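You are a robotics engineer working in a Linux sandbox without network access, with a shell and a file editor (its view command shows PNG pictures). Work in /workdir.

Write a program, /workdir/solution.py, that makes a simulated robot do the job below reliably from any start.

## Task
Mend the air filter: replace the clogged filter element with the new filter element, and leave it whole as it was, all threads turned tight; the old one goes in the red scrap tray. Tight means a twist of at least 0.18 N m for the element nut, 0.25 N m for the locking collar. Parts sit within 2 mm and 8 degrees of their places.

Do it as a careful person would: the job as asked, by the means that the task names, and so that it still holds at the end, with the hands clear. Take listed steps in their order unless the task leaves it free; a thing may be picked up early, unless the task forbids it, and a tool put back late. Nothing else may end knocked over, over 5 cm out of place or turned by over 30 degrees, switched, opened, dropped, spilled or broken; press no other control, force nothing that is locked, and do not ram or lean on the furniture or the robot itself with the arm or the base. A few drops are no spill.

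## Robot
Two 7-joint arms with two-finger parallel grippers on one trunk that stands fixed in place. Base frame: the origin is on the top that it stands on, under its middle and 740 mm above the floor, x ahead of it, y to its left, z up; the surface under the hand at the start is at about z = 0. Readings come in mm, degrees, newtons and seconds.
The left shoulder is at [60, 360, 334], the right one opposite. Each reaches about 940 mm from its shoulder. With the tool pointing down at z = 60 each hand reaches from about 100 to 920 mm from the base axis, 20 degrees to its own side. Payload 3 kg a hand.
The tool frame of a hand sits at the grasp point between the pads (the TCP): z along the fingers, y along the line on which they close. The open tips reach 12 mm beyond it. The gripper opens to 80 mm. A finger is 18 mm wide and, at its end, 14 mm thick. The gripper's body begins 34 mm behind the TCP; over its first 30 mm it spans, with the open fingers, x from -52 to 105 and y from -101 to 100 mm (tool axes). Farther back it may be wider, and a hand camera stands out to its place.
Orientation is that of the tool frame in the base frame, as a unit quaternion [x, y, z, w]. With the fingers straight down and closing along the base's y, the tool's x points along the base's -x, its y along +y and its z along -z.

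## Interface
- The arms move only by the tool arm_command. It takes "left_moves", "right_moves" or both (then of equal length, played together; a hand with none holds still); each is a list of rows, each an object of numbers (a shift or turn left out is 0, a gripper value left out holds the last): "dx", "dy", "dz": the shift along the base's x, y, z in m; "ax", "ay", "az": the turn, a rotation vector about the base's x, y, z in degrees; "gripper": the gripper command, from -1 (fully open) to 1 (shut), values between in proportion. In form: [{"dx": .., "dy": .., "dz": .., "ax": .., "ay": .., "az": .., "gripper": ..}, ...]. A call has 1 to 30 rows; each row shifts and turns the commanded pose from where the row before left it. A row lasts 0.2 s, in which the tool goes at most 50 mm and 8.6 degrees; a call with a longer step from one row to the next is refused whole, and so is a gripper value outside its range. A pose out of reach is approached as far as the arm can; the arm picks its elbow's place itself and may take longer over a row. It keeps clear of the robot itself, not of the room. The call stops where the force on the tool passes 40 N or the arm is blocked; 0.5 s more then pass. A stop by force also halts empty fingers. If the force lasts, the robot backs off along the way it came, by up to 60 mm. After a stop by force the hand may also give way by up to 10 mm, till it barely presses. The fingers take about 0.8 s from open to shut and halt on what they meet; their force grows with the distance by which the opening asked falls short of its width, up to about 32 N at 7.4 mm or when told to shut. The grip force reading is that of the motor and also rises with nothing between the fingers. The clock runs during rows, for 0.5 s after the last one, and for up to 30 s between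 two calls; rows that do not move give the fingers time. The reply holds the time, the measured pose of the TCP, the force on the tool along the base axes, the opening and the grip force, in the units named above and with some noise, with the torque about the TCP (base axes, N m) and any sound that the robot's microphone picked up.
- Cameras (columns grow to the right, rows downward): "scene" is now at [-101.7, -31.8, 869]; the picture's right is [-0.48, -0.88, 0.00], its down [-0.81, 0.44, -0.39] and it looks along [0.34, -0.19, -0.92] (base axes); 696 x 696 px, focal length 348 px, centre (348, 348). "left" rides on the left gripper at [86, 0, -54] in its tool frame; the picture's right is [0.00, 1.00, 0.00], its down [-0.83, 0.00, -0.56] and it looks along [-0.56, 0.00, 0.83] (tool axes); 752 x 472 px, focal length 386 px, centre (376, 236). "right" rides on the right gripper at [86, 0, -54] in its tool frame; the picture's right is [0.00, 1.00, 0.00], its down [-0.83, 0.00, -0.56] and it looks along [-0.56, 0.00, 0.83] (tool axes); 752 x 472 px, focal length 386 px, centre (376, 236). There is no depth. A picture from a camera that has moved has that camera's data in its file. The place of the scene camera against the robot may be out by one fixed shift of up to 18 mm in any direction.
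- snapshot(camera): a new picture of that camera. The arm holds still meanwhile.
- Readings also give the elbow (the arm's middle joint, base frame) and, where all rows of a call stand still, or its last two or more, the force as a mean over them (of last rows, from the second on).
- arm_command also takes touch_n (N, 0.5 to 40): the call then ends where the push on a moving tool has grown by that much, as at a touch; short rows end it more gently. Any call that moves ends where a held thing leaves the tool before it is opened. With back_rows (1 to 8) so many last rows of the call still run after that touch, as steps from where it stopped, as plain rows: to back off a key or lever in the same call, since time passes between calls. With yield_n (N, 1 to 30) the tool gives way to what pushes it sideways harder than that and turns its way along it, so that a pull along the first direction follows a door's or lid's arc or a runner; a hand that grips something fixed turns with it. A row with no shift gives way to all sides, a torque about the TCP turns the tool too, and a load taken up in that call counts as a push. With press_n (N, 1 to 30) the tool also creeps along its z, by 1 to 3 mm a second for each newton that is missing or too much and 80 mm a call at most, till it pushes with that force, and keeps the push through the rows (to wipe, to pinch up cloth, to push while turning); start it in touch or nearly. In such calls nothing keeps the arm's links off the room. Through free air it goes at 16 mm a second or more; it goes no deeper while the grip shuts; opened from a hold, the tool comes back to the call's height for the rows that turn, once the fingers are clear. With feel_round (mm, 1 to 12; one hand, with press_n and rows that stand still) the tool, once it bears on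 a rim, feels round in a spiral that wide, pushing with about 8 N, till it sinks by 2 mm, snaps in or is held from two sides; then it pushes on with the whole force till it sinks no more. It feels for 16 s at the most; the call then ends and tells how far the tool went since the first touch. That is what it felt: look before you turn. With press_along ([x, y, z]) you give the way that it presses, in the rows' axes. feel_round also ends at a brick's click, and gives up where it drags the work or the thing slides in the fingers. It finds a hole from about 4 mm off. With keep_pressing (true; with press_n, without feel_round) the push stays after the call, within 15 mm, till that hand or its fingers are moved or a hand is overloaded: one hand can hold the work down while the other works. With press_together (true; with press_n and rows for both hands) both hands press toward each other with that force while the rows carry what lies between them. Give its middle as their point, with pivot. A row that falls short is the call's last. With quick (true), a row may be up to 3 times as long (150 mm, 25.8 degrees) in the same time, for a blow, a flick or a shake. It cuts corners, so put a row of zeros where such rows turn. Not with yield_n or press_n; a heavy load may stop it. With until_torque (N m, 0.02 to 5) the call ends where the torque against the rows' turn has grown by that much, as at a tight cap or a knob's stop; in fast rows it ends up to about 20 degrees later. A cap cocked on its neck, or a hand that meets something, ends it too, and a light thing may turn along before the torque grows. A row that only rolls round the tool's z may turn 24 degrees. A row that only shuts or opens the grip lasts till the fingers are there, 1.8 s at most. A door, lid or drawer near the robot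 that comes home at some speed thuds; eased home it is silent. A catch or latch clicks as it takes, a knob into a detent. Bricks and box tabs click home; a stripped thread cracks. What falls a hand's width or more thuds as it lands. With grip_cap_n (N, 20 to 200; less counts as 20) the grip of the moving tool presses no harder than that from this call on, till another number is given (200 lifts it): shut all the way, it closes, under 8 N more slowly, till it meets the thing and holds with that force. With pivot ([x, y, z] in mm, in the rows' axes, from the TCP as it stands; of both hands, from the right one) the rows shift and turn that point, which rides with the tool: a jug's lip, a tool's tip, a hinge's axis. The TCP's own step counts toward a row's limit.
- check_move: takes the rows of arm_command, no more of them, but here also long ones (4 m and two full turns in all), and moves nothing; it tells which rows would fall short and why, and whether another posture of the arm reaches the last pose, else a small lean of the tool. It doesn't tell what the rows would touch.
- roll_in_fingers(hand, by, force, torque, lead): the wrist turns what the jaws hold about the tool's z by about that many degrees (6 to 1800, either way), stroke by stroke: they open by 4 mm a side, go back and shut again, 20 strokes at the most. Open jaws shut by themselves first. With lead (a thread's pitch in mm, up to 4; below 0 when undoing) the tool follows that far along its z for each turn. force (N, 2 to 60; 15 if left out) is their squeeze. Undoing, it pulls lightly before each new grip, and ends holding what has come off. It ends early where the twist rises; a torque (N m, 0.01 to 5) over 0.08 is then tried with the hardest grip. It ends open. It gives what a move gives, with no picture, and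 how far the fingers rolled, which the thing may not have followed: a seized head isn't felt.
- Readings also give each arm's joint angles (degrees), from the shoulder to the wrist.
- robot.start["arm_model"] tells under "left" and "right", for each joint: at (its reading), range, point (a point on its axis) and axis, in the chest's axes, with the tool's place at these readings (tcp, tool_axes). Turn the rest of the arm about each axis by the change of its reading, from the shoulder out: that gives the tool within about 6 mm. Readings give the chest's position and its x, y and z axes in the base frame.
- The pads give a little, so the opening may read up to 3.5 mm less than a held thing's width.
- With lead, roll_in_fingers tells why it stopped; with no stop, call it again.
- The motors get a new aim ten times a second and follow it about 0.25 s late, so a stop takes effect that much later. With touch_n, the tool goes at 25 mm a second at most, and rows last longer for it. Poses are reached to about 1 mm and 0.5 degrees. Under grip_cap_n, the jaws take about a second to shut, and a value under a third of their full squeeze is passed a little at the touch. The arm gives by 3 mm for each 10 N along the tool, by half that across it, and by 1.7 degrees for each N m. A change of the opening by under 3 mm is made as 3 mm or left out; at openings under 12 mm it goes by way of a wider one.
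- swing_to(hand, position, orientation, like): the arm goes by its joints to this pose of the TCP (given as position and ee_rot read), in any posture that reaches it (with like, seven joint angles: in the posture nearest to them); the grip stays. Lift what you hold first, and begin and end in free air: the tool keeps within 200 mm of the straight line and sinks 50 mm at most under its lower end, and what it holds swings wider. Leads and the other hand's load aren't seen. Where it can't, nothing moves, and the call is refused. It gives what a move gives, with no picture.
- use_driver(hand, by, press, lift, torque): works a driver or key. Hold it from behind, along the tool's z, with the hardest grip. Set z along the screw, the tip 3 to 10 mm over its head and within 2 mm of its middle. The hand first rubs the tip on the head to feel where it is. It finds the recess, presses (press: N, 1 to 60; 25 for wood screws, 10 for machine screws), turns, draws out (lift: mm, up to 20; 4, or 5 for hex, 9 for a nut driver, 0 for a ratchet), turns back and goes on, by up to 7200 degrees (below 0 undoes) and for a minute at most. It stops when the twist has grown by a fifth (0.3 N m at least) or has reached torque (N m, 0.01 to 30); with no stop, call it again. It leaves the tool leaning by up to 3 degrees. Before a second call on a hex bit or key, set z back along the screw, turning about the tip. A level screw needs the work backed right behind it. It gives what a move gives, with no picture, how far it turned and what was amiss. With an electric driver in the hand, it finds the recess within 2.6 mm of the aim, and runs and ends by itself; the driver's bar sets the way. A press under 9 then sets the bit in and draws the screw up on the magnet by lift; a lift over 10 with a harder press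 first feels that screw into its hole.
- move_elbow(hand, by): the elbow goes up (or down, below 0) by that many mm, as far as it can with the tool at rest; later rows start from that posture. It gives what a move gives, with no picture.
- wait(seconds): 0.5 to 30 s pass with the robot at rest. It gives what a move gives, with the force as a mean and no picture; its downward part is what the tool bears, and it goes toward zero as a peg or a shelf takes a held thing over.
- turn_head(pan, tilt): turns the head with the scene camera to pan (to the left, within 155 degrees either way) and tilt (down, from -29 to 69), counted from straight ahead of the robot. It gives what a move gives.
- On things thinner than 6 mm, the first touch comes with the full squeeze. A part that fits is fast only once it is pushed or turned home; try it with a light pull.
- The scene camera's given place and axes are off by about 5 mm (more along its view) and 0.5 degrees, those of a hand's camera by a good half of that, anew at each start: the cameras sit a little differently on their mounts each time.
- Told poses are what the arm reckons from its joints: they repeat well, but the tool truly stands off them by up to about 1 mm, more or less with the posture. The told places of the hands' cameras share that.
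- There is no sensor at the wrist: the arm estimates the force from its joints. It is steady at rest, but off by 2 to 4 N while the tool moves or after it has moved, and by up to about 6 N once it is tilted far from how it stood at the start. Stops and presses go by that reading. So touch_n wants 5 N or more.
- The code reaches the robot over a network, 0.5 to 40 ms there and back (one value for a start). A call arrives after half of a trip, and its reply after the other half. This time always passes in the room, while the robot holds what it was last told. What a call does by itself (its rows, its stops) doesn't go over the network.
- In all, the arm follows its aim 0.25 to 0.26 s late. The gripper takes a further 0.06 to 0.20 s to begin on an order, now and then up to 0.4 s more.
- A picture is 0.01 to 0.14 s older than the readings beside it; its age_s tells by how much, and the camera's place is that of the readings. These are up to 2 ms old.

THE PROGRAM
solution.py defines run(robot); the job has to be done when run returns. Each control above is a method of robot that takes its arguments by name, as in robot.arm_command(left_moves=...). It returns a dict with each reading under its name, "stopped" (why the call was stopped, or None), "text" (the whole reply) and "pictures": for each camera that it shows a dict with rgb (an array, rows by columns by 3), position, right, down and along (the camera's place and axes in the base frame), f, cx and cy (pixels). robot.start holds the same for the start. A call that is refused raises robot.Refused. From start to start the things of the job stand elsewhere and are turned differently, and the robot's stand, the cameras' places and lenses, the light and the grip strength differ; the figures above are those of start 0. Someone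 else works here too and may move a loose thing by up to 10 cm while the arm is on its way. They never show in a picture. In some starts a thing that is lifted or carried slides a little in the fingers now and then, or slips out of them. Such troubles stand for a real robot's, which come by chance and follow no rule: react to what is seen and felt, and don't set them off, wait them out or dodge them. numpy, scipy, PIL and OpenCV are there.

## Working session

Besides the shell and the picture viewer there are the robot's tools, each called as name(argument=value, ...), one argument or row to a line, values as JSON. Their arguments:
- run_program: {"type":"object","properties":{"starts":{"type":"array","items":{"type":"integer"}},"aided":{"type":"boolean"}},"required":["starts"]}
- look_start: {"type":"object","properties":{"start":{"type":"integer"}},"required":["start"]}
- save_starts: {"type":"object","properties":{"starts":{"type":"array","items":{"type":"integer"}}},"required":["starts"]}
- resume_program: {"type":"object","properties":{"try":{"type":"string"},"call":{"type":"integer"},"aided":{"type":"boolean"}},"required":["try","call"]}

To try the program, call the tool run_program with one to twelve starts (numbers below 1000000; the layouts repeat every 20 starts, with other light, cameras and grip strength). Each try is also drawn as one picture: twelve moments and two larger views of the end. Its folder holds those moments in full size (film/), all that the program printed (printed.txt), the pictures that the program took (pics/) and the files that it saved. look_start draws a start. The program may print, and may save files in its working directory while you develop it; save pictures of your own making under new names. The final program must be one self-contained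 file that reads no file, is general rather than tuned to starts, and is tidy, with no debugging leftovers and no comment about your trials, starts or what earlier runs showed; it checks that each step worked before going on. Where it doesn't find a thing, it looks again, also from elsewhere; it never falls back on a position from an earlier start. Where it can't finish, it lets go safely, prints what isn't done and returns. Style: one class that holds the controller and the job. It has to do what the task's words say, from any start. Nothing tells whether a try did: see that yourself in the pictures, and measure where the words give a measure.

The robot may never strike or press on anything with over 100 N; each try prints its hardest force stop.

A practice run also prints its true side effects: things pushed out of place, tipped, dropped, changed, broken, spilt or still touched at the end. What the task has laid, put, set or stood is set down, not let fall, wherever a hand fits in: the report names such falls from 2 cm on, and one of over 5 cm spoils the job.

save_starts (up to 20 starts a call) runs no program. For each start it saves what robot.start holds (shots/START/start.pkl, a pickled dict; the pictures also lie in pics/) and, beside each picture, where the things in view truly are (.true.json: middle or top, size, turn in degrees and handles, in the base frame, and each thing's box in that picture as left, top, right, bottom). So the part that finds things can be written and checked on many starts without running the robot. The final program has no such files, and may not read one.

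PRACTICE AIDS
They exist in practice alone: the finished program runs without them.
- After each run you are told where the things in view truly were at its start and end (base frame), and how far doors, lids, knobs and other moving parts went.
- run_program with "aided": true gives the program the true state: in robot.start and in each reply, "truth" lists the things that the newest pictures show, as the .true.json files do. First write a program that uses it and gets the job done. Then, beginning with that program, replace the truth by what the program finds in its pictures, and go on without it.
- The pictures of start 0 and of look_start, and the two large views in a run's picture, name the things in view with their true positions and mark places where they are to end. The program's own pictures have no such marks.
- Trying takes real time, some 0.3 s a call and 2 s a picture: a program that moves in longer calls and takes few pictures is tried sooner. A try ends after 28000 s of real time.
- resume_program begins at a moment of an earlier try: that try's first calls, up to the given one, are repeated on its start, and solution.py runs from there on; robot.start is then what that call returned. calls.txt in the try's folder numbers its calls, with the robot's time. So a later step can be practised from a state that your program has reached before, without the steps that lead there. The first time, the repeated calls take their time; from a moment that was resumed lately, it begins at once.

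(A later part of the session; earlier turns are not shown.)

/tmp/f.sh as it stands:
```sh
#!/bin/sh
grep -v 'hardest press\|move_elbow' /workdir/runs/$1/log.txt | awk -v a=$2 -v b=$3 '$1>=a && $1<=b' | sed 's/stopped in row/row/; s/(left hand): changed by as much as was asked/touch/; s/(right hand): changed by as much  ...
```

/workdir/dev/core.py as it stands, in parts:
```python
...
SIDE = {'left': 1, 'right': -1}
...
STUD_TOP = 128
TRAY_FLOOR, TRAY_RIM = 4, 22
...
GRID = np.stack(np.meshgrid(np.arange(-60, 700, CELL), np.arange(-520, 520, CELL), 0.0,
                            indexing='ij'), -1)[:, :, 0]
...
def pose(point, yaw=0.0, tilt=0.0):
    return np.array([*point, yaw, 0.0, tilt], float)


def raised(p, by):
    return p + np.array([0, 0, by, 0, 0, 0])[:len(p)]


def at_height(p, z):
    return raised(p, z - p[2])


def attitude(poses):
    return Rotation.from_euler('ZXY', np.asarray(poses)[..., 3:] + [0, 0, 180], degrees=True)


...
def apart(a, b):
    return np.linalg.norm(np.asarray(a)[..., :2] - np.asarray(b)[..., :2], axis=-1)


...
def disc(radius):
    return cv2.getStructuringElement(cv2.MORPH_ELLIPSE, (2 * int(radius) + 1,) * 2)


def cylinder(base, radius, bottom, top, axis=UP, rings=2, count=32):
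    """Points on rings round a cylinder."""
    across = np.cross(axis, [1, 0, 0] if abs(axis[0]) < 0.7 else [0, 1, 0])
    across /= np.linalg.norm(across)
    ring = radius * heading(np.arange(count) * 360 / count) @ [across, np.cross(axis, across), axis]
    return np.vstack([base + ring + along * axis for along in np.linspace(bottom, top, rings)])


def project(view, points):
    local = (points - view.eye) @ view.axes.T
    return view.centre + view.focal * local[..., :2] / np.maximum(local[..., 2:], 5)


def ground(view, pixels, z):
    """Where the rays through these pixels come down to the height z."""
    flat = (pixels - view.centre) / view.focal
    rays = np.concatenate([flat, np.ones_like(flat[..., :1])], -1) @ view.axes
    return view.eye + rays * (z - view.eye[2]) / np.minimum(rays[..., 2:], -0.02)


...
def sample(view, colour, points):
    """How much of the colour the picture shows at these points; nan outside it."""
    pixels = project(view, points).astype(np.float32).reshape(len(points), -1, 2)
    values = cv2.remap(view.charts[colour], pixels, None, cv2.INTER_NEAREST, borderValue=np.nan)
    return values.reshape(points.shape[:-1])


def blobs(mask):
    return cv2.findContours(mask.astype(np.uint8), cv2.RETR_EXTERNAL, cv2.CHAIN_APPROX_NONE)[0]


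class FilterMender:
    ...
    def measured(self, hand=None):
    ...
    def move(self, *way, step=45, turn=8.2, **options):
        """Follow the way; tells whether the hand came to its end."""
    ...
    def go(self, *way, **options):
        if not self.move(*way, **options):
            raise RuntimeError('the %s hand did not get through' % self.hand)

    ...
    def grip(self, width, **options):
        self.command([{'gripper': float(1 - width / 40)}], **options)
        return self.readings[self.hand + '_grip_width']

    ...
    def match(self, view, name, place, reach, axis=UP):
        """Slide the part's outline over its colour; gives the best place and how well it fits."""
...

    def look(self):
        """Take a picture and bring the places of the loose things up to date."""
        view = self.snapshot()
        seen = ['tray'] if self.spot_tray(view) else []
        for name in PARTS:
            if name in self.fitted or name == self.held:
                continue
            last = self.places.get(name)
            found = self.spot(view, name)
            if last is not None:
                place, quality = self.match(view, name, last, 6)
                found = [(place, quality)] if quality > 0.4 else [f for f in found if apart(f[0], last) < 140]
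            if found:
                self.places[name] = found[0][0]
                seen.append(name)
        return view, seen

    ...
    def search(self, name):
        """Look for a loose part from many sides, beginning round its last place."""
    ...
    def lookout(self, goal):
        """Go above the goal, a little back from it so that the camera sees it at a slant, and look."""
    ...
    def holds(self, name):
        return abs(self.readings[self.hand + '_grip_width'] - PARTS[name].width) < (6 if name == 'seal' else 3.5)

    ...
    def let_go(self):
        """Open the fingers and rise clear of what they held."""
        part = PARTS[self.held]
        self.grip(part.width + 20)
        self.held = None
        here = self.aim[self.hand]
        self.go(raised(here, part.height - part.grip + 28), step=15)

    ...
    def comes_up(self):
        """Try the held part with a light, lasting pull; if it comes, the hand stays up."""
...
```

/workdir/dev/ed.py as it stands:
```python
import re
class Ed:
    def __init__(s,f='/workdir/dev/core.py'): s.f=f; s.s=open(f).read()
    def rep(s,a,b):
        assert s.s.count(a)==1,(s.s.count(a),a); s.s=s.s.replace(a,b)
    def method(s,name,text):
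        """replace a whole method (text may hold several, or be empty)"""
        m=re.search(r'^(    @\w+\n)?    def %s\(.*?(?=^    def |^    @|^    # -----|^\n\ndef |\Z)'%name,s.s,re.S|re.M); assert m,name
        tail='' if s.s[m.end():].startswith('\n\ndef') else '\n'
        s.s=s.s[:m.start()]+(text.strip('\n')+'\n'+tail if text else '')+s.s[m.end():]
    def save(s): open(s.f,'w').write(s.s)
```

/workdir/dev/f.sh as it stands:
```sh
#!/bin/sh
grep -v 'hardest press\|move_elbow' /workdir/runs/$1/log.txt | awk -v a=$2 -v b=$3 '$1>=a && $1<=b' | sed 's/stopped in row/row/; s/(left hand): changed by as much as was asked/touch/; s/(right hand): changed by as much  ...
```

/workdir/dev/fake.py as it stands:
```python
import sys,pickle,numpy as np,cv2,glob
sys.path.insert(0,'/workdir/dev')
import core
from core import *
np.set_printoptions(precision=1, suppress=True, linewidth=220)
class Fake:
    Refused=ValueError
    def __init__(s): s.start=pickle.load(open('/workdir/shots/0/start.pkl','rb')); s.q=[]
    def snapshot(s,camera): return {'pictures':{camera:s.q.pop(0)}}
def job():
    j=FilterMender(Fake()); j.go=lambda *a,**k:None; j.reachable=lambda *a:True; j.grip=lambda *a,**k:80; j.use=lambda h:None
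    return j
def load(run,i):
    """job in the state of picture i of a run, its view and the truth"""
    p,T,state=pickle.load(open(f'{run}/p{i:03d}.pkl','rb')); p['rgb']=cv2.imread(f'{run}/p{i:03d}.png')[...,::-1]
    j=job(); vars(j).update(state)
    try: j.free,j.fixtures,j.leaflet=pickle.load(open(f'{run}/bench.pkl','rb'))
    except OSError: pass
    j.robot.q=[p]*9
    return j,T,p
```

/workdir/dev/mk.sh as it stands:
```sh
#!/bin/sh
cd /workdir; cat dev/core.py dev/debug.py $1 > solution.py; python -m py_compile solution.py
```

```bash
cd /workdir; python - <<'E'
import pickle,numpy as np,json,glob,cv2
np.set_printoptions(precision=0,suppress=True,linewidth=200)
for i in range(20):
    s=pickle.load(open(f'shots/{i}/start.pkl','rb'))
    T={}
    for f in glob.glob(f'shots/{i}/pics/*.true.json'):
        d=json.load(open(f)); d=d if isinstance(d,list) else d.get('things',d)
        for t in d: T[t['name']]=t
    print(i,np.array(T['locking collar']['centre'][:2]),'L',np.array(s['left_position']),'R',np.array(s['right_position']),np.array(s['right_elbow']),'leaf',np.array(T['filter leaflet']['centre'][:2]),'new',np.array(T.get('new filter element',{}).get('centre',[0,0])[:2]),'tray',np.array(T.get('red scrap tray',{}).get('centre',[0,0])[:2]))
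s=pickle.load(open('shots/2/start.pkl','rb')); p=s['pictures']['scene']; im=p['rgb'][...,::-1].copy()
A=np.array([p['right'],p['down'],p['along']])
def pr(q):
    l=A@(np.array(q)-p['position']); return (int(p['cx']+p['f']*l[0]/l[2]),int(p['cy']+p['f']*l[1]/l[2]))
for x in range(0,801,100):
    for y in range(-600,601,100):
        cv2.circle(im,pr((x,y,0)),2,(0,0,255) if x!=500 and y!=0 else (255,0,0),-1)
cv2.imwrite('/tmp/o.png',im)
E
```

```text
0 [280. -40.] L [409. -41. 449.] R [ 440. -505.  363.] [  -0. -337.  654.] leaf [ 618. -143.] new [ 292. -195.] tray [0 0]
1 [230.  10.] L [593. 127. 445.] R [ 432. -307.  414.] [ -46. -358.  643.] leaf [ 492. -107.] new [331. -35.] tray [0 0]
2 [180.  60.] L [483. 232. 411.] R [ 516. -165.  417.] [  73. -347.  660.] leaf [391. 114.] new [   9. -104.] tray [0 0]
3 [280.  10.] L [514. 194. 436.] R [ 611. -278.  364.] [ 143. -348.  650.] leaf [478.  30.] new [316. -78.] tray [0 0]
4 [280.  60.] L [583. 224. 377.] R [ 545. -188.  396.] [  94. -344.  658.] leaf [559. -35.] new [ 228. -130.] tray [0 0]
5 [280.  60.] L [653. 228. 424.] R [ 498. -200.  432.] [  41. -348.  660.] leaf [525. -33.] new [192.  12.] tray [0 0]
6 [230.  10.] L [495. 204. 397.] R [ 464. -142.  402.] [  36. -354.  660.] leaf [533.  13.] new [ 279. -126.] tray [0 0]
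7 [280.  60.] L [504. 289. 448.] R [ 606. -171.  444.] [ 152. -329.  646.] leaf [554. -50.] new [352.  51.] tray [0 0]
8 [280.  60.] L [561. 219. 389.] R [ 628. -210.  374.] [ 168. -334.  641.] leaf [529. 166.] new [ 329. -103.] tray [0 0]
9 [280.  10.] L [478.  86. 438.] R [ 481. -394.  389.] [   6. -358.  656.] leaf [562.  86.] new [ 403. -134.] tray [0 0]
10 [280. -40.] L [603.  37. 411.] R [ 432. -487.  428.] [ -26. -340.  648.] leaf [520. -23.] new [202. -73.] tray [0 0]
11 [280.  60.] L [605. 304. 358.] R [ 518. -184.  440.] [  67. -349.  660.] leaf [555.   2.] new [190.  21.] tray [0 0]
12 [280.  60.] L [486. 192. 446.] R [ 621. -253.  405.] [ 151. -343.  647.] leaf [542. -63.] new [362.  67.] tray [0 0]
13 [280.  60.] L [633. 270. 422.] R [ 498. -169.  344.] [  69. -348.  660.] leaf [591.  92.] new [145.  53.] tray [341. -56.]
14 [280.  60.] L [520. 136. 383.] R [ 598. -259.  350.] [ 137. -345.  651.] leaf [536.  -1.] new [289. -60.] tray [0 0]
15 [280.  60.] L [609. 218. 358.] R [ 598. -286.  344.] [ 135. -349.  652.] leaf [537. -75.] new [188. 105.] tray [0 0]
16 [280.  60.] L [644. 273. 410.] R [ 522. -211.  370.] [  71. -350.  660.] leaf [574. 113.] new [378.  17.] tray [ 295. -144.]
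17 [280.  60.] L [513. 309. 429.] R [ 533. -183.  370.] [  89. -345.  659.] leaf [542.   4.] new [358.  24.] tray [0 0]
18 [280. -40.] L [552.  21. 431.] R [ 431. -293.  360.] [ -36. -361.  646.] leaf [606. -79.] new [ 320. -123.] tray [0 0]
19 [230.  10.] L [585. 196. 367.] R [ 525. -297.  344.] [  64. -353.  661.] leaf [453.  -1.] new [264. -88.] tray [0 0]
```

View /tmp/o.png

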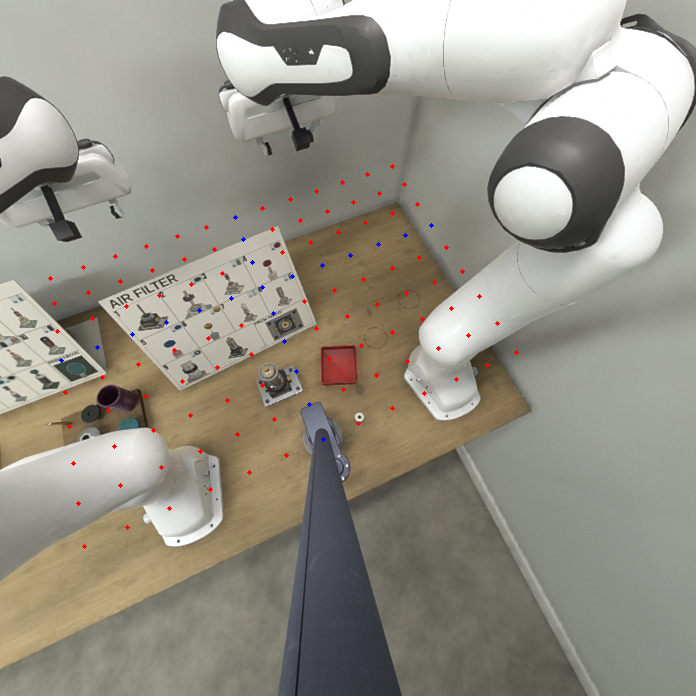

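```bash
cd /workdir/runs; ../dev/f.sh 025_start22 297 330 200;  ../dev/f.sh 025_start22 400 600 170 | grep -v 'stroke\|touch_n'
```

```text
 297 316.9 plan left [180. 59.6 153.5 -53.2 0. 0. ]
 301 322.7 >> take bowl [180. 59.6 153.5 -53.2 0. 0. ] left
 304 330.7 held bowl [ 0.5 0.2 42.8 0. ] tcp [180.1 59.5 246.8] w 37.4
 308 332.2 look p014 [ 293.5 -133.6 242.5 -48.4 0. 0. ] 
 311 337.2 !! SLID bowl [ 0.8 0.2 47.8 0. ] tcp [ 324.3 -167.6 102.8] w 58.5
 313 338.4 look p015 [ 324.3 -167.6 142.3 -48.5 -0.1 -0.2] bowl [ 0.6 -1.1]
 313 338.4 done {'bowl': ([324.0, -167.0, 55.0], -85.0, 0)}
 313 338.4 >> bring nut bench left
 315 338.4 plan left [ 180. 59.6 136.7 -233.2 0. 0. ]
 319 346.3 >> take nut [ 180. 59.6 136.7 -233.2 0. 0. ] left
 327 359.4 stroke nut 240.0 True undone 240 F [-3.3, 0.2, 4.5] yaw 150.0 z 130.0 
 403 497.6 look p019 [258.8 183.7 35.8 3.3 0.2 0.1] nut [1.6 1.2]; baffle [-1.3 -0.9]
 403 497.6 done {'baffle': ([259.0, 184.0, 4.0], 87.0, 0)}
 403 497.6 >> bring seal bench left
 516 502.9 plan right [180.1 59.8 119.4 59. 0. 0. ]
 518 505.6 !! FAIL in approach : the right hand did not get through
 518 505.6 >> empty_hand right
 524 510.2 plan left [180. 59.6 119.4 -53.2 0. 0. ]
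 528 515.9 >> take seal [180. 59.6 119.4 -53.2 0. 0. ] left
 535 525.0 look p020 [ 198.5 -207.8 158.4 -106.7 0. 0. ] 
 536 526.6 held seal [ 0.2 -0.1 9.4 0. ] tcp [ 196. -216.2 35.4] w 22.9
 540 531.0 look p021 [ 195.9 -215.6 35.8 -106.8 -0.1 -0.1] seal [0.6 0.3]
 540 531.0 done {'seal': ([196.0, -216.0, 4.0], -144.0, 0)}
 540 531.0 >> bring old element tray left
 542 531.0 plan left [ 180. 59.6 100. -113.2 0. 0. ]
 549 538.5 >> take old element [ 180. 59.6 100. -113.2 0. 0. ] left
 552 545.2 held old element [-0.2 -0.3 12.5 0. ] tcp [180.4 60.1 164.5] w 22.9
 556 547.0 look p022 [ 181.1 -101.7 175. -152.2 0. 0. ] tray [-2.6 -0.4]; seal [-1. 1.6]; new element [-0.7 0.1]
 561 553.1 look p023 [ 167.8 -110.1 68.9 -151.9 -0.2 0.2] tray [-3.4 -1.2]; seal [-0.8 2.3]; old element [-0.7 -0.4]
 561 553.1 done {'old element': ([167.0, -110.0, 22.0], -128.0, 0)}
 561 553.1 >> bring new element filter left
 590 553.1 plan left [ 8.3 -103.9 30. -246.4 0. -14. ]
 594 558.3 look p024 [ 8.3 -103.9 165. -246.4 0. -14. ] new element [0.2 2.5]
 596 559.8 look p025 [ 8.3 -103.9 64. -246.4 0. -14. ] new element [0.3 2. ]
 598 561.3 >> take new element [ 9.3 -102. 30. -246.4 0. -14. ] left
```

```bash
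cd /workdir; ../workdir/dev/f.sh 025_start32 850 1075 150 | grep -i 'look.*nut\|SLID' | head; python - <<'E'
import sys; sys.path.insert(0,'dev')
from fake import *
def crop(run,i,name,half=45):
    j,T,p=load('runs/'+run,i); v=j.snapshot(); c=np.array(T[name]['centre'],float); u=project(v,c); d=(c-v.eye)@v.axes[2]; s=24*v.focal/d
    M=np.array([[120/s,0,120-u[0]*120/s],[0,120/s,120-u[1]*120/s]])
    im=cv2.warpAffine(p['rgb'][...,::-1].copy(),M,(240,240),flags=cv2.INTER_CUBIC); cv2.putText(im,'%s %s %s'%(i,T[name]['tilt'],T[name]['size']),(2,12),0,0.35,(255,255,255)); return im
import glob,os
def find(run,name,cond,n):
    out=[]
    for f in sorted(glob.glob('runs/%s/p*.pkl'%run)):
        p,T,st=pickle.load(open(f,'rb'))
        if name in T and cond(T[name],st) and np.linalg.norm(np.array(T[name]['centre'])-p['position'])<150:
            c=np.array(T[name]['centre'])-p['position']; l=np.array([p['right'],p['down'],p['along']])@c
            if abs(l[0]/l[2])<0.8 and abs(l[1]/l[2])<0.5: out.append(crop(run,int(f[-7:-4]),name))
    out=out[::max(1,len(out)//n)][:n]
    return np.hstack(out+[np.zeros((240,240,3),np.uint8)]*(n-len(out)))
rows=[find('025_start23','nut',lambda t,s:t['tilt']>30,6),find('025_start32','nut',lambda t,s:t['tilt']>100,6),find('025_start26','nut',lambda t,s:t['tilt']<10,6),find('025_start26','baffle',lambda t,s:True,6)]
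cv2.imwrite('/tmp/o.png',np.vstack(rows))
E
```

```text
 856 1052.3 !! SLID nut [104.8 -6.4 151.8 180. ] tcp [324.9 -17.3 159.4] w 0.0
 862 1060.5 look p016 [229.8 60.3 310. 0. 0. 0. ] tray [0.1 1.4]; nut [-4.8 -0.1]; new element [ 0. -0.1]
 868 1063.5 look p017 [366.4 22.3 165. 1.7 0. 0. ] nut [-3.6 -0.6]; new element [0.6 0.2]
 870 1065.1 look p018 [417.2 23.9 43. 1.7 0. 0. ] nut [-5.8 -0.7]; new element [ 0.5 -0.4]
 886 1084.7 look p020 [ 341.6 -38.5 43.2 -234.8 0.2 0.2] nut [340.6 -36.8]
 899 1100.4 look p021 [172. 5.3 158.2 18.8 0. 0. ] tray [ 213.1 -113.6]; nut [331.9 -33.7]
 948 1152.3 look p027 [ 405.6 92.8 165. -149.2 0. 0. ] tray [ 216.1 -109.4]; bowl [324.9 199.3]; nut [340.3 -29.4]; new element [361.3 66.9]
 974 1177.2 look p031 [118.5 93.2 165. -25.1 0. 0. ] tray [ 206.2 -109.6]; bowl [322.8 198.4]; nut [329.2 -30.1]; baffle [179.2 6.6]; seal [164.2 71.8
1027 1237.3 look p039 [ 358.1 -72. 165. -235.4 0. 0. ] tray [ 213.5 -111.5]; nut [339.2 -36.2]
1029 1239.0 look p040 [ 329.2 -30.1 43. -235.4 0. 0. ] nut [339.5 -35.9]
```

View /tmp/o.png

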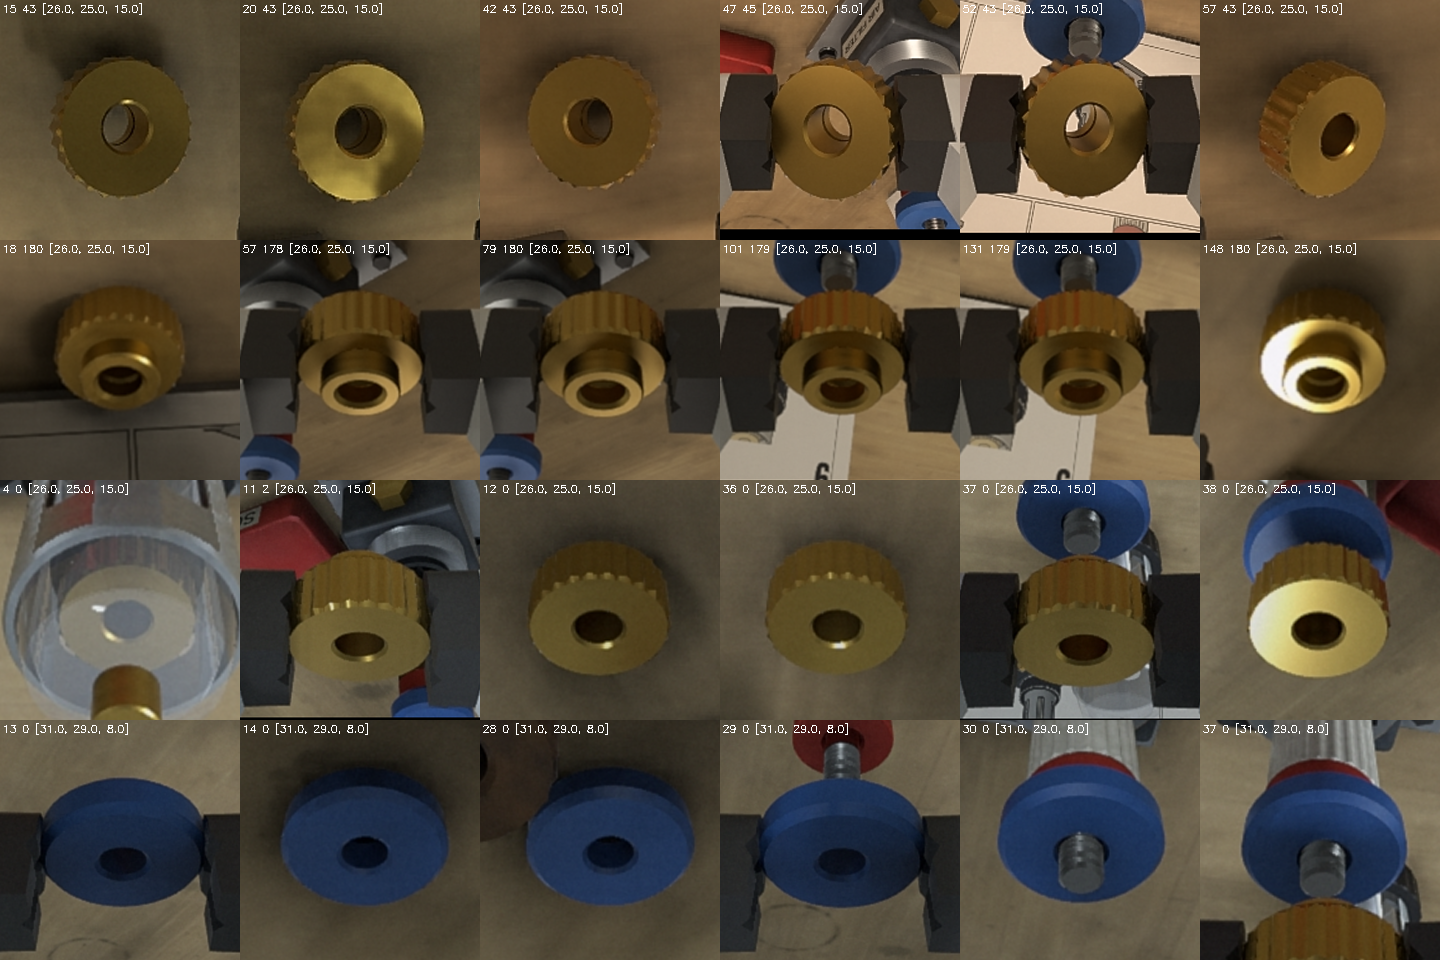

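```bash
cd /workdir; python - <<'E'
import sys; sys.path.insert(0,'dev')
from ed import Ed
e=Ed()
e.method('reachable','''
    def reachable(self, *way):
        if self.hand == 'right' and max(map(self.elbow_out, way)) > 60:  # the wall is on that side
            return False
        rows = self.rows(way, 600, 40)
        try:
            return 'fall short' not in self.robot.check_move(**{self.hand + '_moves': rows})['text']
        except self.robot.Refused:
            return False

    def elbow_out(self, goal):
        """How far the elbow stands out beside the shoulder with the hand at this pose."""
        wrist = goal[:3] - attitude(goal).apply([0, 0, 207]) - shoulder(self.hand)
        ahead = np.hypot(*wrist[:2]) - 88
        span = np.hypot(ahead, wrist[2])
        bend = np.arccos(np.clip((span ** 2 + 326 ** 2 - 393 ** 2) / (2 * 326 * span), -1, 1))
        return SIDE[self.hand] * 326 * np.cos(bend + np.arctan2(wrist[2], ahead)) * wrist[1] / (ahead + 88)
''')
e.rep('''def heading(azimuth):''','''def shoulder(hand):
    return np.array([60.0, 360 * SIDE[hand], 334])


def heading(azimuth):''')
e.method('use','''
    def use(self, hand):
        """Put the other hand away and work with this one; both go in a wide arc round their shoulders."""
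        self.hand = OTHER[hand]
        here, rest = self.aim[self.hand], pose([480, 360 * SIDE[self.hand], 600])
        if np.abs(here - rest).max() > 10:
            bend = [pose([450, 140 * SIDE[self.hand], 430])] if here[0] < 400 else []
            self.go(at_height(here, max(here[2], 290)), *bend, rest)
        self.hand = hand
        if self.aim[hand][2] > 580:
            self.go(pose([450, 140 * SIDE[hand], 430]))
''')
e.rep("SIDE = {'left': 1, 'right': -1}\n","SIDE = {'left': 1, 'right': -1}\nOTHER = {'left': 'right', 'right': 'left'}\n")
e.rep('''        side = SIDE[hand or self.hand]
        return np.degrees(np.arctan2(point[1] - 360 * side, point[0] - 60)) - 45 * side''','''        x, y = point[:2] - shoulder(hand or self.hand)[:2]
        return np.degrees(np.arctan2(y, x)) - 45 * SIDE[hand or self.hand]''')
e.rep("CAMERA = np.array([86.0, 0.0, -54.0])\n","CAMERA = np.array([86.0, 0.0, -54.0])\nFINGER_ROW = 325  # the fingers fill a hand's picture from this row down\n")
e.rep("clear = project(view, GRID)[..., 1] < 325  # the fingers fill the rows below","clear = project(view, GRID)[..., 1] < FINGER_ROW")
e.method('spot_tray','''
    def spot_tray(self, view):
        for blob in blobs(cv2.morphologyEx(view.charts['red'], cv2.MORPH_CLOSE, disc(2)) > 0.4):
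            if self.held == 'seal' and blob[:, 0, 1].max() > FINGER_ROW:
                continue
            rim = ground(view, blob[:, 0].astype(float), TRAY_RIM - 6)
            box = cv2.minAreaRect(rim[:, :2].astype(np.float32))
            if 88 < min(box[1]) and max(box[1]) < 135 and box[0][0] > -50:
                self.tray = np.c_[cv2.boxPoints(box), np.full(4, TRAY_RIM)]
                return True
        return False

    @staticmethod
    def in_tray(view, place):
        """Whether the picture shows the tray's red all round this place."""
        return np.nanmean(sample(view, 'red', cylinder(at_height(place[:3], TRAY_FLOOR), 19, 0, 0)) > 0.2) > 0.6
''')
e.rep("        centre = self.places.pop(name, self.axis)\n","        centre = self.places.get(name, self.axis)\n")
e.rep("                if name in self.look()[1]:\n                    return\n","                if name in self.look(lost=name)[1]:\n                    return\n")
e.rep("    def look(self):","    def look(self, lost=None):")
e.rep("            if last is not None:\n","            if last is not None and name != lost:\n")
e.rep('''        shoulder = [60, 360 * SIDE[self.hand]]
        cost = (apart(cells, self.axis) - 3 * np.minimum(room, 0) + 3 * np.maximum(300 - apart(cells, shoulder), 0)
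                + 3 * np.maximum(170 - cells[:, 0], 0))
        usable = np.flatnonzero((room > -40) & (self.free[::4, ::4].ravel() > part.radius + 12))''','''        cost = apart(cells, self.axis) - 3 * np.minimum(room, 0) + 3 * np.maximum(170 - cells[:, 0], 0)
        usable = np.flatnonzero((room > -40) & (self.free[::4, ::4].ravel() > part.radius + 12)
                                & (apart(cells, shoulder('left')) > 305))''')
e.rep('''            self.loose.clear()
            self.go(at_height(here, STUD_TOP + part.grip + (22 if name == 'bowl' else 6)), step=5, touch_n=12)
''','''            if name == 'bowl' and not all(self.comes_up() or self.comes_up() for _ in range(4)):
                self.loose.clear()
                raise RuntimeError('the collar still holds the bowl')
            self.go(at_height(here, STUD_TOP + part.grip + (22 if name == 'bowl' else 6)), step=5, touch_n=15)
            self.loose.clear()
''')
e.rep('''            self.lookout(release)
            if goal == 'tray':
                rim = self.tray[:, :2].astype(np.float32)
                clear = cv2.pointPolygonTest(rim, tuple(release[:2]), True) > 24
            else:''','''            view, _ = self.lookout(release)
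            if goal == 'tray':
                if not self.in_tray(view, release):
                    self.search('tray')
                    continue
                clear = cv2.pointPolygonTest(self.tray[:, :2].astype(np.float32), tuple(release[:2]), True) > 24
            else:''')
e.rep('''        self.move(raised(release, -6), step=3, touch_n=6)
        if not self.holds(name) or self.measured()[2] > release[2] + 18:''','''        for _ in range(3):
            if self.holds(name) and self.measured()[2] > release[2] + 2.5:
                self.move(raised(release, -6), step=3, touch_n=6)
        if not self.holds(name) or self.measured()[2] > release[2] + 18:''')
e.rep('''        self.let_go()
        if name not in self.look()[1]:
            self.search(name)
''','''        self.let_go()
        view, seen = self.look()
        if name not in seen or goal == 'tray' and not self.in_tray(view, self.places[name]):
            raise RuntimeError('the %s is not where it was set down' % name)
''')
e.rep('''        self.fitted.append(name)
        del self.places[name]
        self.let_go()
        self.snapshot()
''','''        self.let_go()
        place, quality = self.match(self.snapshot(), name, raised(release[:3], -part.grip), 8)
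        if quality < 0.25 or apart(place, self.axis) > 5:
            raise RuntimeError('the %s does not sit in its place' % name)
        self.fitted.append(name)
        del self.places[name]
''')
e.rep('''            if self.undone[name] > length - 30 and self.comes_up():
''','''            here = self.aim[self.hand]
            if self.undone[name] > length - 30 and self.comes_up():
                if name == 'collar':
                    self.go(raised(here, 1), step=1)
''')
e.rep("        if 'new element' not in self.places:\n            self.search('new element')\n","        if 'new element' not in self.places:\n            self.search('new element')\n        if self.tray is None:\n            self.search('tray')\n")
e.save()
E
sh dev/mk.sh; sed -i 's/def look(self)/def look(self)/' dev/debug.py; python - <<'E'
import sys; sys.path.insert(0,'/workdir/dev')
from fake import *
j=job(); j.hand='right'
for p in ([180,60,290,0,0,0],[180,60,197,0,0,0],[130,60,290,0,0,0],[243,-45,398,0,0,0],[282,-108,437,0,0,0],[450,-140,430,0,0,0],[315,-40,360,0,0,0],[480,-360,600,0,0,0],[180,60,240,-50,0,79],[180,60,63,-80,0,79],[180,60,200,-80,0,79],[180,60,200,-95,0,79],[177,222,165,0,0,0],[177,222,15,0,0,0]): print(p,round(j.elbow_out(np.array(p,float))))
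import glob
# tray check on logged pictures
for run in sorted(glob.glob('/workdir/runs/02[015]_*')):
    for f in sorted(glob.glob(run+'/p*.pkl')):
        p,T,st=pickle.load(open(f,'rb'))
        if 'tray' in T and 'old element' in T and T['old element']['centre'][2]<25 and apart(np.array(T['old element']['centre']),np.array(st['aim'][st['hand']]))<6 or (st.get('held')=='old element' and 'tray' in T):
            j,T,p=load(run,int(f[-7:-4])); v=j.snapshot(); pl=np.array(T['tray' if st.get('held') else 'old element']['centre'],float)
            print(run[-11:],f[-7:-4],st.get('held'),round(float(np.nanmean(sample(v,'red',cylinder(at_height(pl,4),19,0,0))>0.2)),2),end=' | ')
E
```

```text
[180, 60, 290, 0, 0, 0] 9
[180, 60, 197, 0, 0, 0] -46
[130, 60, 290, 0, 0, 0] 20
[243, -45, 398, 0, 0, 0] 100
[282, -108, 437, 0, 0, 0] 109
[450, -140, 430, 0, 0, 0] 16
[315, -40, 360, 0, 0, 0] 49
[480, -360, 600, 0, 0, 0] 0
[180, 60, 240, -50, 0, 79] -84
[180, 60, 63, -80, 0, 79] -238
[180, 60, 200, -80, 0, 79] -112
[180, 60, 200, -95, 0, 79] -120
[177, 222, 165, 0, 0, 0] -183
[177, 222, 15, 0, 0, 0] -256
/021_start0 017 old element 1.0 | /021_start0 018 old element 1.0 | /021_start0 019 None 0.75 | 021_start10 017 old element 1.0 | 021_start10 018 None 0.75 | 021_start11 018 old element 1.0 | 021_start11 019 None 0.75 | 021_start13 021 old element 1.0 | 021_start13 022 None 0.75 | 021_start14 017 old element 1.0 | 021_start14 018 None 0.75 | /021_start5 017 old element 1.0 | /021_start5 018 None 0.75 | /021_start8 017 old element 1.0 | /021_start8 018 None 0.75 | /021_start9 017 old element 1.0 | /021_start9 018 None 0.72 | 025_start22 022 old element 1.0 | 025_start22 023 None 0.75 | 025_start23 025 old element 1.0 | 025_start23 026 None 0.75 | 025_start26 017 old element 0.84 | 025_start26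 018 None 0.31 | 025_start37 018 old element 1.0 | 025_start37 019 None 0.75 | 
```

run_program(
  starts=[42,44,46],
  aided=true,
)

```text
start 42: the program ran to its end; ended at 941 s after 792 calls; force stops 1, the hardest at 40 N; side effects: none; picture: runs/030_start42/film.png
truly, at the start (base frame, mm): new filter element middle [9.0, -104.0, 18.0], turned 151.0 degrees; clear filter bowl middle [180.0, 60.0, 111.0], turned -90.0 degrees; slotted guard middle [180.0, 60.0, 100.0], turned -90.0 degrees; element nut middle [180.0, 60.0, 129.0], turned -90.0 degrees; locking collar middle [180.0, 60.0, 58.0], turned -90.0 degrees; scrap top [167.0, -113.0, 4.0], turned 69.0 degrees; filter leaflet middle [391.0, 114.0, 133.0], turned -85.0 degrees
truly, at the end (base frame, mm): swirl ring middle [180.0, 59.0, 65.0], turned -89.0 degrees; new filter element middle [180.0, 59.0, 88.0], turned -151.0 degrees; element seal middle [180.0, 59.0, 110.0], turned -69.0 degrees; baffle disc middle [180.0, 60.0, 118.0], turned -44.0 degrees; clear filter bowl middle [260.0, -23.0, 55.0], turned -84.0 degrees; slotted guard middle [259.0, -23.0, 44.0], turned -85.0 degrees; element nut middle [293.0, -112.0, 8.0], turned 177.0 degrees; locking collar middle [259.0, -23.0, 9.0], turned -72.0 degrees; clogged filter element middle [168.0, -116.0, 22.0], turned 63.0 degrees; scrap top [167.0, -113.0, 4.0], turned 69.0 degrees; filter leaflet middle [391.0, 114.0, 133.0], turned -85.0 degrees
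Trying again: the left hand did not get through.
Trying again: the fingers did not get down to the new element.
Trying again: the left hand did not get through.
Trying again: no hand can bring the nut to the filter.
Trying again: no hand can bring the nut to the filter.
Trying again: no hand can bring the nut to the filter.
Trying again: no hand can bring the nut to the filter.
Trying again: no hand can bring the nut to the filter.
Trying again: no hand can bring the nut to the filter.
Trying again: no hand can bring the nut to the bench.
Trying again: no hand can bring the nut to the bench.
Trying again: no hand can bring the nut to the bench.
Trying again: no hand can bring the nut to the bench.
Trying again: no hand can bring the nut to the bench.
Trying again: no hand can bring the nut to the bench.
Stopped: no hand can bring the nut to the bench. Not done: fit and tighten the nut, fit the bowl and tighten the collar.

start 44: the program ran to its end; ended at 920 s after 680 calls; force stops 2, the hardest at 40 N; side effects: none; picture: runs/030_start44/film.png
truly, at the start (base frame, mm): new filter element middle [228.0, -130.0, 18.0], turned -81.0 degrees; clear filter bowl middle [280.0, 60.0, 111.0], turned -90.0 degrees; slotted guard middle [280.0, 60.0, 100.0], turned -90.0 degrees; element nut middle [280.0, 60.0, 129.0], turned -90.0 degrees; locking collar middle [280.0, 60.0, 58.0], turned -90.0 degrees; scrap top [326.0, -110.0, 4.0], turned -9.0 degrees; filter leaflet middle [559.0, -35.0, 133.0], turned -104.0 degrees; ribbed grip middle [398.0, 445.0, 54.0], turned -90.0 degrees
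truly, at the end (base frame, mm): new filter element middle [280.0, 60.0, 88.0], turned -125.0 degrees; element seal middle [280.0, 60.0, 110.0], turned 28.0 degrees; baffle disc middle [280.0, 60.0, 118.0], turned 148.0 degrees; clear filter bowl middle [279.0, 60.0, 111.0], turned -91.0 degrees; slotted guard middle [280.0, 60.0, 100.0], turned -95.0 degrees; element nut middle [280.0, 60.0, 129.0], turned 35.0 degrees; locking collar middle [280.0, 60.0, 58.0], turned -40.0 degrees; clogged filter element middle [325.0, -108.0, 22.0], turned -96.0 degrees; scrap top [326.0, -110.0, 4.0], turned -9.0 degrees; red scrap tray middle [326.0, -110.0, 11.0], turned -9.0 degrees; filter leaflet middle [559.0, -35.0, 133.0], turned -104.0 degrees
The filter is mended.

start 46: the program ran to its end; ended at 1016 s after 747 calls; force stops 1, the hardest at 40 N; side effects: none; picture: runs/030_start46/film.png
truly, at the start (base frame, mm): new filter element middle [279.0, -126.0, 18.0], turned -151.0 degrees; clear filter bowl middle [230.0, 10.0, 111.0], turned -90.0 degrees; slotted guard middle [230.0, 10.0, 100.0], turned -90.0 degrees; element nut middle [230.0, 10.0, 129.0], turned -90.0 degrees; locking collar middle [230.0, 10.0, 58.0], turned -90.0 degrees; scrap top [132.0, -18.0, 4.0], turned -175.0 degrees; ribbed grip middle [348.0, 395.0, 54.0], turned -90.0 degrees; filter leaflet middle [533.0, 13.0, 133.0], turned -82.0 degrees
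truly, at the end (base frame, mm): swirl ring middle [230.0, 10.0, 65.0], turned -90.0 degrees; new filter element middle [230.0, 10.0, 88.0], turned -139.0 degrees; clear filter bowl middle [230.0, 10.0, 111.0], turned -90.0 degrees; slotted guard middle [229.0, 10.0, 100.0], turned -85.0 degrees; element nut middle [230.0, 10.0, 129.0], turned -81.0 degrees; locking collar middle [230.0, 10.0, 58.0], turned -109.0 degrees; clogged filter element middle [130.0, -12.0, 22.0], turned 165.0 degrees; scrap top [132.0, -18.0, 4.0], turned -175.0 degrees; red scrap tray middle [132.0, -18.0, 11.0], turned -175.0 degrees; filter leaflet middle [533.0, 13.0, 133.0], turned -82.0 degrees
The filter is mended.
```

```bash
cd /workdir/runs; for d in 030_*; do echo $d; grep -h '!! \|40 N\|leant' $d/log.txt | sed 's/  */ /g' | cut -c1-260 | head -12; done; ../dev/f.sh 030_start42 560 800 170 | grep -v stroke | head -70
```

```text
030_start42
 497 566.0 !! FAIL in approach : the left hand did not get through
 542 590.4 !! FAIL in take : the fingers did not get down to the new element
 619 640.7 {'touch_n': 7} p [180.1 59.8 140.5] F [-0.7, -1.0, -2.3] Tz -0.01 w 19.5 stopped in row 5 (left hand): passed its limit at 40 N (the readings are from after the stop)
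 664 680.6 !! SLID nut [ 18.2 -49.6 152.2 180. ] tcp [ 274.4 -160.8 160.4] w 0.0
 664 680.6 !! FAIL in fit : the left hand did not get through
 672 695.3 !! FAIL in plan : no hand can bring the nut to the filter
 682 715.8 !! FAIL in plan : no hand can bring the nut to the filter
 692 736.2 !! FAIL in plan : no hand can bring the nut to the filter
 702 756.5 !! FAIL in plan : no hand can bring the nut to the filter
 712 777.0 !! FAIL in plan : no hand can bring the nut to the filter
 722 797.2 !! FAIL in plan : no hand can bring the nut to the filter
 729 808.8 !! FAIL in plan : no hand can bring the nut to the bench
030_start44
 346 457.8 {'touch_n': 6} p [ 324.5 -107.3 34.4] F [0.4, -0.7, -0.1] Tz -0.02 w 22.4 stopped in row 10 (left hand): passed its limit at 40 N (the readings are from after the stop)
 414 528.0 {'touch_n': 7} p [280.1 59.6 138.5] F [0.5, -1.5, 1.5] Tz -0.04 w 28.6 stopped in row 5 (left hand): passed its limit at 40 N (the readings are from after the stop)
 437 554.2 !! SLID nut [ 0.2 -0.1 7.5 0. ] tcp [280.2 60.2 142.5] w 24.6
030_start46
 331 442.7 {'touch_n': 6} p [340.8 -87. 13.2] F [1.3, 0.4, -1.2] Tz 0.22 w 29.5 stopped in row 10 (left hand): passed its limit at 40 N (the readings are from after the stop)
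 576 598.4 plan left [ 5.3 -104. 30. -231.7 0. -14. ]
 581 603.1 look p028 [ 5.3 -104. 165. -231.7 0. -14. ] new element [-0.9 1.6]
 583 604.6 look p029 [ 5.3 -104. 64. -231.7 0. -14. ] new element [-0.3 0.9]
 585 606.1 >> take new element [ 8.7 -103.1 30. -231.7 0. -14. ] left
 588 609.9 held new element [ 4. -0. 11.2 0. ] tcp [ 8.3 -103.1 49.8] w 23.5
 593 617.7 {'touch_n': 7} p [179.6 59.5 99.7] F [-0.1, -1.3, -1.2] Tz 0.09 w 23.5 row 19 touch
 596 619.8 done {'new element': ([180.0, 59.0, 88.0], -150.0, 0)}
 596 619.8 >> bring seal filter left
 598 619.8 plan left [ 342.9 -200.6 13.4 -258.2 0. 0. ]
 603 625.2 look p032 [ 353.3 -250.4 165. -258.2 0. 0. ] tray [ 2.9 -4.4]; nut [ 0.4 -0.8]; baffle [-0.3 1.1]; seal [-0.4 -0.5]
 605 626.8 look p033 [ 342.9 -200.6 36. -258.2 0. 0. ] seal [ 0.2 -0.8]
 609 629.7 >> take seal [ 340.2 -200.8 13.4 -258.2 0. 0. ] left
 612 634.1 held seal [ 0.5 -0.2 9.5 0. ] tcp [ 340.7 -200.5 33.5] w 19.7
 619 640.7 {'touch_n': 7} p [180.1 59.8 140.5] F [-0.7, -1.0, -2.3] Tz -0.01 w 19.5 row 5 (left hand): passed its limit at 40 N (the readings are from after the stop)
 620 644.5 {'press_n': 8, 'feel_round': 5, 'press_along': [0, 0, -1]} p [180.8 59.6 120. ] F [0.6, -1.0, -2.6] Tz -0.04 w 22.1 row 2 (left hand): it sank and bears again,
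 623 646.5 done {'seal': ([180.0, 59.0, 110.0], -69.0, 0)}
 623 646.5 >> bring baffle filter left
 625 646.5 plan left [ 227.7 -215.9 13.2 -268.8 0. 0. ]
 630 651.3 look p036 [ 228.8 -266.7 165. -268.8 0. 0. ] tray [-1. -2.7]; nut [-1.6 -0.5]; baffle [-0.3 -0.5]
 632 652.9 look p037 [ 227.7 -215.9 36. -268.8 0. 0. ] baffle [0.4 0.5]
 636 655.8 >> take baffle [ 228.4 -216.5 13.2 -268.8 0. 0. ] left
 639 659.4 held baffle [ 1.2 -0. 9.2 0. ] tcp [ 227.9 -215.8 33.2] w 28.6
 646 666.8 {'touch_n': 7} p [180.2 60. 127.7] F [-0.2, -1.0, -1.9] Tz 0.13 w 28.6 row 8 touch
 649 668.8 done {'baffle': ([180.0, 60.0, 118.0], -44.0, 0)}
 649 668.8 >> bring nut filter left
 651 668.8 plan left [ 275.4 -169.5 14.7 -187.9 0. 0. ]
 655 672.5 look p040 [ 325.8 -176.4 165. -187.9 0. 0. ] tray [ 0.5 -3. ]; bowl [-1.9 -2.6]; nut [-1.1 -0.6]
 657 674.1 look p041 [ 275.4 -169.5 43. -187.9 0. 0. ] nut [0.9 0.1]
 659 675.6 >> take nut [ 277.9 -168.9 14.7 -187.9 0. 0. ] left
 662 679.4 held nut [-1.5 0.8 6.4 0. ] tcp [ 277.6 -168.4 34.4] w 25.0
 664 680.6 !! SLID nut [ 18.2 -49.6 152.2 180. ] tcp [ 274.4 -160.8 160.4] w 0.0
 664 680.6 {} p [ 274.4 -160.8 160.4] F [-0.7, -0.2, -1.4] Tz -0.11 w 0.0 row 4 (left hand): the held thing left the tool
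 664 680.6 !! FAIL in fit : the left hand did not get through
 664 680.6 >> empty_hand left
 665 682.2 wait {'seconds': 1.0} p [ 274.4 -160.8 160.4] F [-0.7, -0.1, -1.5] Tz -0.1 w 0.0 
 667 684.2 >> search nut left
 670 689.3 look p042 [ 227.9 -168.9 310. 0. 0. 0. ] nut [-0.5 -2.7]; old element [ 3.1 -2.1]
 672 695.3 !! FAIL in plan : no hand can bring the nut to the filter
 672 695.3 >> empty_hand right
 673 696.9 wait {'seconds': 1.0} p [ 449.8 -140. 431. ] F [-0.4, 0.1, 1.0] Tz 0.14 w 80.0 
 675 698.3 >> search nut right
 678 703.2 look p043 [ 342.5 -114.7 310. 180. 0. 0. ] tray [ 0.5 -3.7]; nut [ 1. -2.2]
 682 715.8 !! FAIL in plan : no hand can bring the nut to the filter
 682 715.8 >> empty_hand right
 683 717.3 wait {'seconds': 1.0} p [ 449.8 -140.7 430.8] F [-0.6, -0.3, 0.2] Tz 0.0 w 80.0 
 685 718.8 >> search nut right
 688 723.7 look p044 [ 344. -114.2 310. 180. 0. 0. ] tray [-0.1 -3.4]; nut [ 0.6 -2. ]
 692 736.2 !! FAIL in plan : no hand can bring the nut to the filter
 692 736.2 >> empty_hand right
 693 737.7 wait {'seconds': 1.0} p [ 450.1 -140.2 430.6] F [-1.3, -0.9, 1.1] Tz 0.11 w 80.0 
 695 739.1 >> search nut right
 698 744.0 look p045 [ 343.6 -114. 310. 180. 0. 0. ] tray [ 0.8 -3.7]; nut [ 1.4 -2.4]
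 702 756.5 !! FAIL in plan : no hand can bring the nut to the filter
 702 756.5 >> empty_hand right
 703 758.0 wait {'seconds': 1.0} p [ 450.1 -140.3 430.3] F [-0.7, 0.1, 0.9] Tz 0.05 w 80.0 
 705 759.4 >> search nut right
 708 764.5 look p046 [ 344.4 -114.4 310. 180. 0. 0. ] tray [ 0.7 -4. ]; nut [ 1. -2.6]
 712 777.0 !! FAIL in plan : no hand can bring the nut to the filter
 712 777.0 >> empty_hand right
 713 778.5 wait {'seconds': 1.0} p [ 450.6 -139.9 429.6] F [-0.7, 0.1, 0.3] Tz 0.12 w 80.0 
 715 779.9 >> search nut right
 718 784.9 look p047 [ 344. -114.6 310. 180. 0. 0. ] tray [ 0.8 -3.6]; nut [ 1.2 -2.4]
 722 797.2 !! FAIL in plan : no hand can bring the nut to the filter
 722 797.2 >> empty_hand right
 723 798.7 wait {'seconds': 1.0} p [ 449.7 -139.6 430. ] F [-0.8, 0.0, -0.2] Tz 0.11 w 80.0 
 725 800.1 >> bring nut bench right
 729 808.8 !! FAIL in plan : no hand can bring the nut to the bench
 729 808.8 >> empty_hand right
 730 810.4 wait {'seconds': 1.0} p [ 450. -139.8 429.6] F [-0.9, -0.9, 1.0] Tz 0.04 w 80.0 
 732 811.8 >> search nut right
```

```bash
cd /workdir; cat > dev/x3.py <<'E'
def experiment(j):
    def st(tag):
        h=j.hand; r=j.readings; print(h,tag,np.round(j.measured(),1),np.round(r[h+'_elbow']).astype(int),np.round(r[h+'_joint angles']).astype(int),r[h+'_ft_force'],[x[:230] for x in r['text'].split('\n') if 'leant' in x or 'reach' in x],r['stopped'])
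    j.use('left'); j.grip(25)
    M=np.array([430,0,450.])
    def meet(hand,roll,back): 
        s=SIDE[hand]; return np.array([M[0],M[1]+s*back,M[2],90*s,roll,90.])
    for h in ('left','right'):
        j.hand=h; s=SIDE[h]
        j.move(pose([430,140*s,450],-30*s)); st('pre')
        for roll in (45,-45): print(roll,j.reachable(pose([430,140*s,450],50*s,79),meet(h,roll,100)))
        j.move(pose([430,140*s,450],50*s,79),meet(h,45,100 if h=='right' else 0)); st('there')
    j.grip(55)
    for back in (60,40,30,20,10,0,-8):
        ok=j.move(meet('right',45,back),step=10); st(back)
        if not ok: break
    j.robot.snapshot(camera='right'); j.grip(25); st('shut');  j.robot.snapshot(camera='scene')
E
sh dev/mk.sh dev/x3.py
```

```text
(no output)
```

run_program(
  starts=[2],
  aided=true,
)

```text
start 2: the program ran to its end; ended at 23 s after 21 calls; force stops 0; side effects: none; picture: runs/031_start2/film.png
truly, at the start (base frame, mm): new filter element middle [9.0, -104.0, 18.0], turned 151.0 degrees; clear filter bowl middle [180.0, 60.0, 111.0], turned -90.0 degrees; slotted guard middle [180.0, 60.0, 100.0], turned -90.0 degrees; element nut middle [180.0, 60.0, 129.0], turned -90.0 degrees; locking collar middle [180.0, 60.0, 58.0], turned -90.0 degrees; scrap top [167.0, -113.0, 4.0], turned 69.0 degrees; filter leaflet middle [391.0, 114.0, 133.0], turned -85.0 degrees
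truly, at the end (base frame, mm): new filter element middle [9.0, -104.0, 18.0], turned 151.0 degrees; clear filter bowl middle [180.0, 60.0, 111.0], turned -90.0 degrees; slotted guard middle [180.0, 60.0, 100.0], turned -90.0 degrees; element nut middle [180.0, 60.0, 129.0], turned -90.0 degrees; locking collar middle [180.0, 60.0, 58.0], turned -90.0 degrees; scrap top [167.0, -113.0, 4.0], turned 69.0 degrees; filter leaflet middle [391.0, 114.0, 133.0], turned -85.0 degrees
left pre [429.8 139.6 450.1 -30.    0.2  -0.3] [  1 359 655] [ 16 -24  12 126   5  78  -4] [1.9, 1.7, 0.9] [] None
45 True
-45 True
left there [414.3 135.4 455.8  28.9  -0.4  58.5] [127 344 653] [  6  -2   7 110  40 117  45] [2.4, 2.6, 3.0] ['the left wrist leant on something, up to 140 N'] stopped in row 12 (left hand): the arm was blocked; the commanded pose is now the measured one
right pre [ 430.3 -140.2  449.3   30.    -0.2    0.3] [   8 -368  656] [ 21 -24   8 125   3  78  -2] [-1.4, -2.1, -0.3] [] None
45 True
-45 True
right there [ 415.8 -138.7  452.4  -24.1    0.2   53.4] [ 128 -342  653] [ 12  -2   2 108  34 116  42] [2.2, 0.5, 0.3] ['the right wrist leant on something, up to 57 N'] stopped in row 11 (right hand): the arm was blocked; the commanded pose is now the measured one
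right 60 [430.1 -59.7 450.2 -90.   45.   89.8] [  12 -367  657] [ 14 -23   3 148 101  77   9] [-0.8, -1.0, 0.4] [] None
right 40 [429.4 -38.8 450.2 -89.8  44.8  89.7] [  18 -364  658] [ 15 -22   5 147 103  75   8] [-2.4, -0.7, -0.3] [] None
right 30 [429.7 -29.5 450.3 -89.9  44.9  89.7] [  20 -362  658] [ 16 -21   6 146 104  74   8] [-1.4, -0.1, 0.9] [] None
right 20 [429.5 -19.3 450.8 -89.9  44.9  89.7] [  24 -360  659] [ 16 -21   7 146 105  73   8] [-2.2, -0.6, 0.4] [] None
right 10 [429.9  -9.1 450.3 -89.9  44.9  89.7] [  28 -358  659] [ 17 -20   8 145 106  72   8] [-1.8, -1.0, -0.9] [] None
right 0 [430.    0.4 450.4 -89.7  45.   89.6] [  31 -356  659] [ 17 -19   9 144 108  71   7] [-1.2, -1.6, -1.2] [] None
right -8 [429.7   8.7 450.2 -89.8  44.9  89.8] [  34 -354  660] [ 18 -18  10 144 108  70   7] [-0.2, -1.1, -0.4] [] None
right shut [429.7   8.6 450.1 -89.9  44.9  89.7] [  34 -354  660] [ 18 -18  10 144 108  70   7] [-0.2, -1.0, -0.4] [] None
```

```bash
cd /workdir; cat > dev/x3.py <<'E'
def experiment(j):
    def st(tag):
        h=j.hand; r=j.readings; print(h,tag,np.round(j.measured(),1),np.round(r[h+'_elbow']).astype(int),np.round(r[h+'_joint angles']).astype(int),r[h+'_ft_force'],[x[:230] for x in r['text'].split('\n') if 'leant' in x or 'reach' in x],r['stopped'])
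    j.use('left'); j.grip(25)
    M=np.array([370,0,450.])
    def meet(hand,roll,back): 
        s=SIDE[hand]; return np.array([M[0],M[1]+s*back,M[2],90*s,roll,90.])
    for h in ('left','right'):
        j.hand=h; s=SIDE[h]
        j.move(pose([400,100*s,430],55*s)); st('pre')
        j.move(pose([370,100*s,450],80*s,45)); st('mid')
        j.move(meet(h,45,100)); st('there')
        if h=='left': j.move(meet(h,45,0)); st('there')
    j.grip(55)
    for back in (60,40,30,20,10,0,-8):
        ok=j.move(meet('right',45,back),step=10); st(back)
        if not ok: break
    j.robot.snapshot(camera='right'); j.grip(25); st('shut');  j.robot.snapshot(camera='scene')
E
sh dev/mk.sh dev/x3.py
```

```text
(no output)
```

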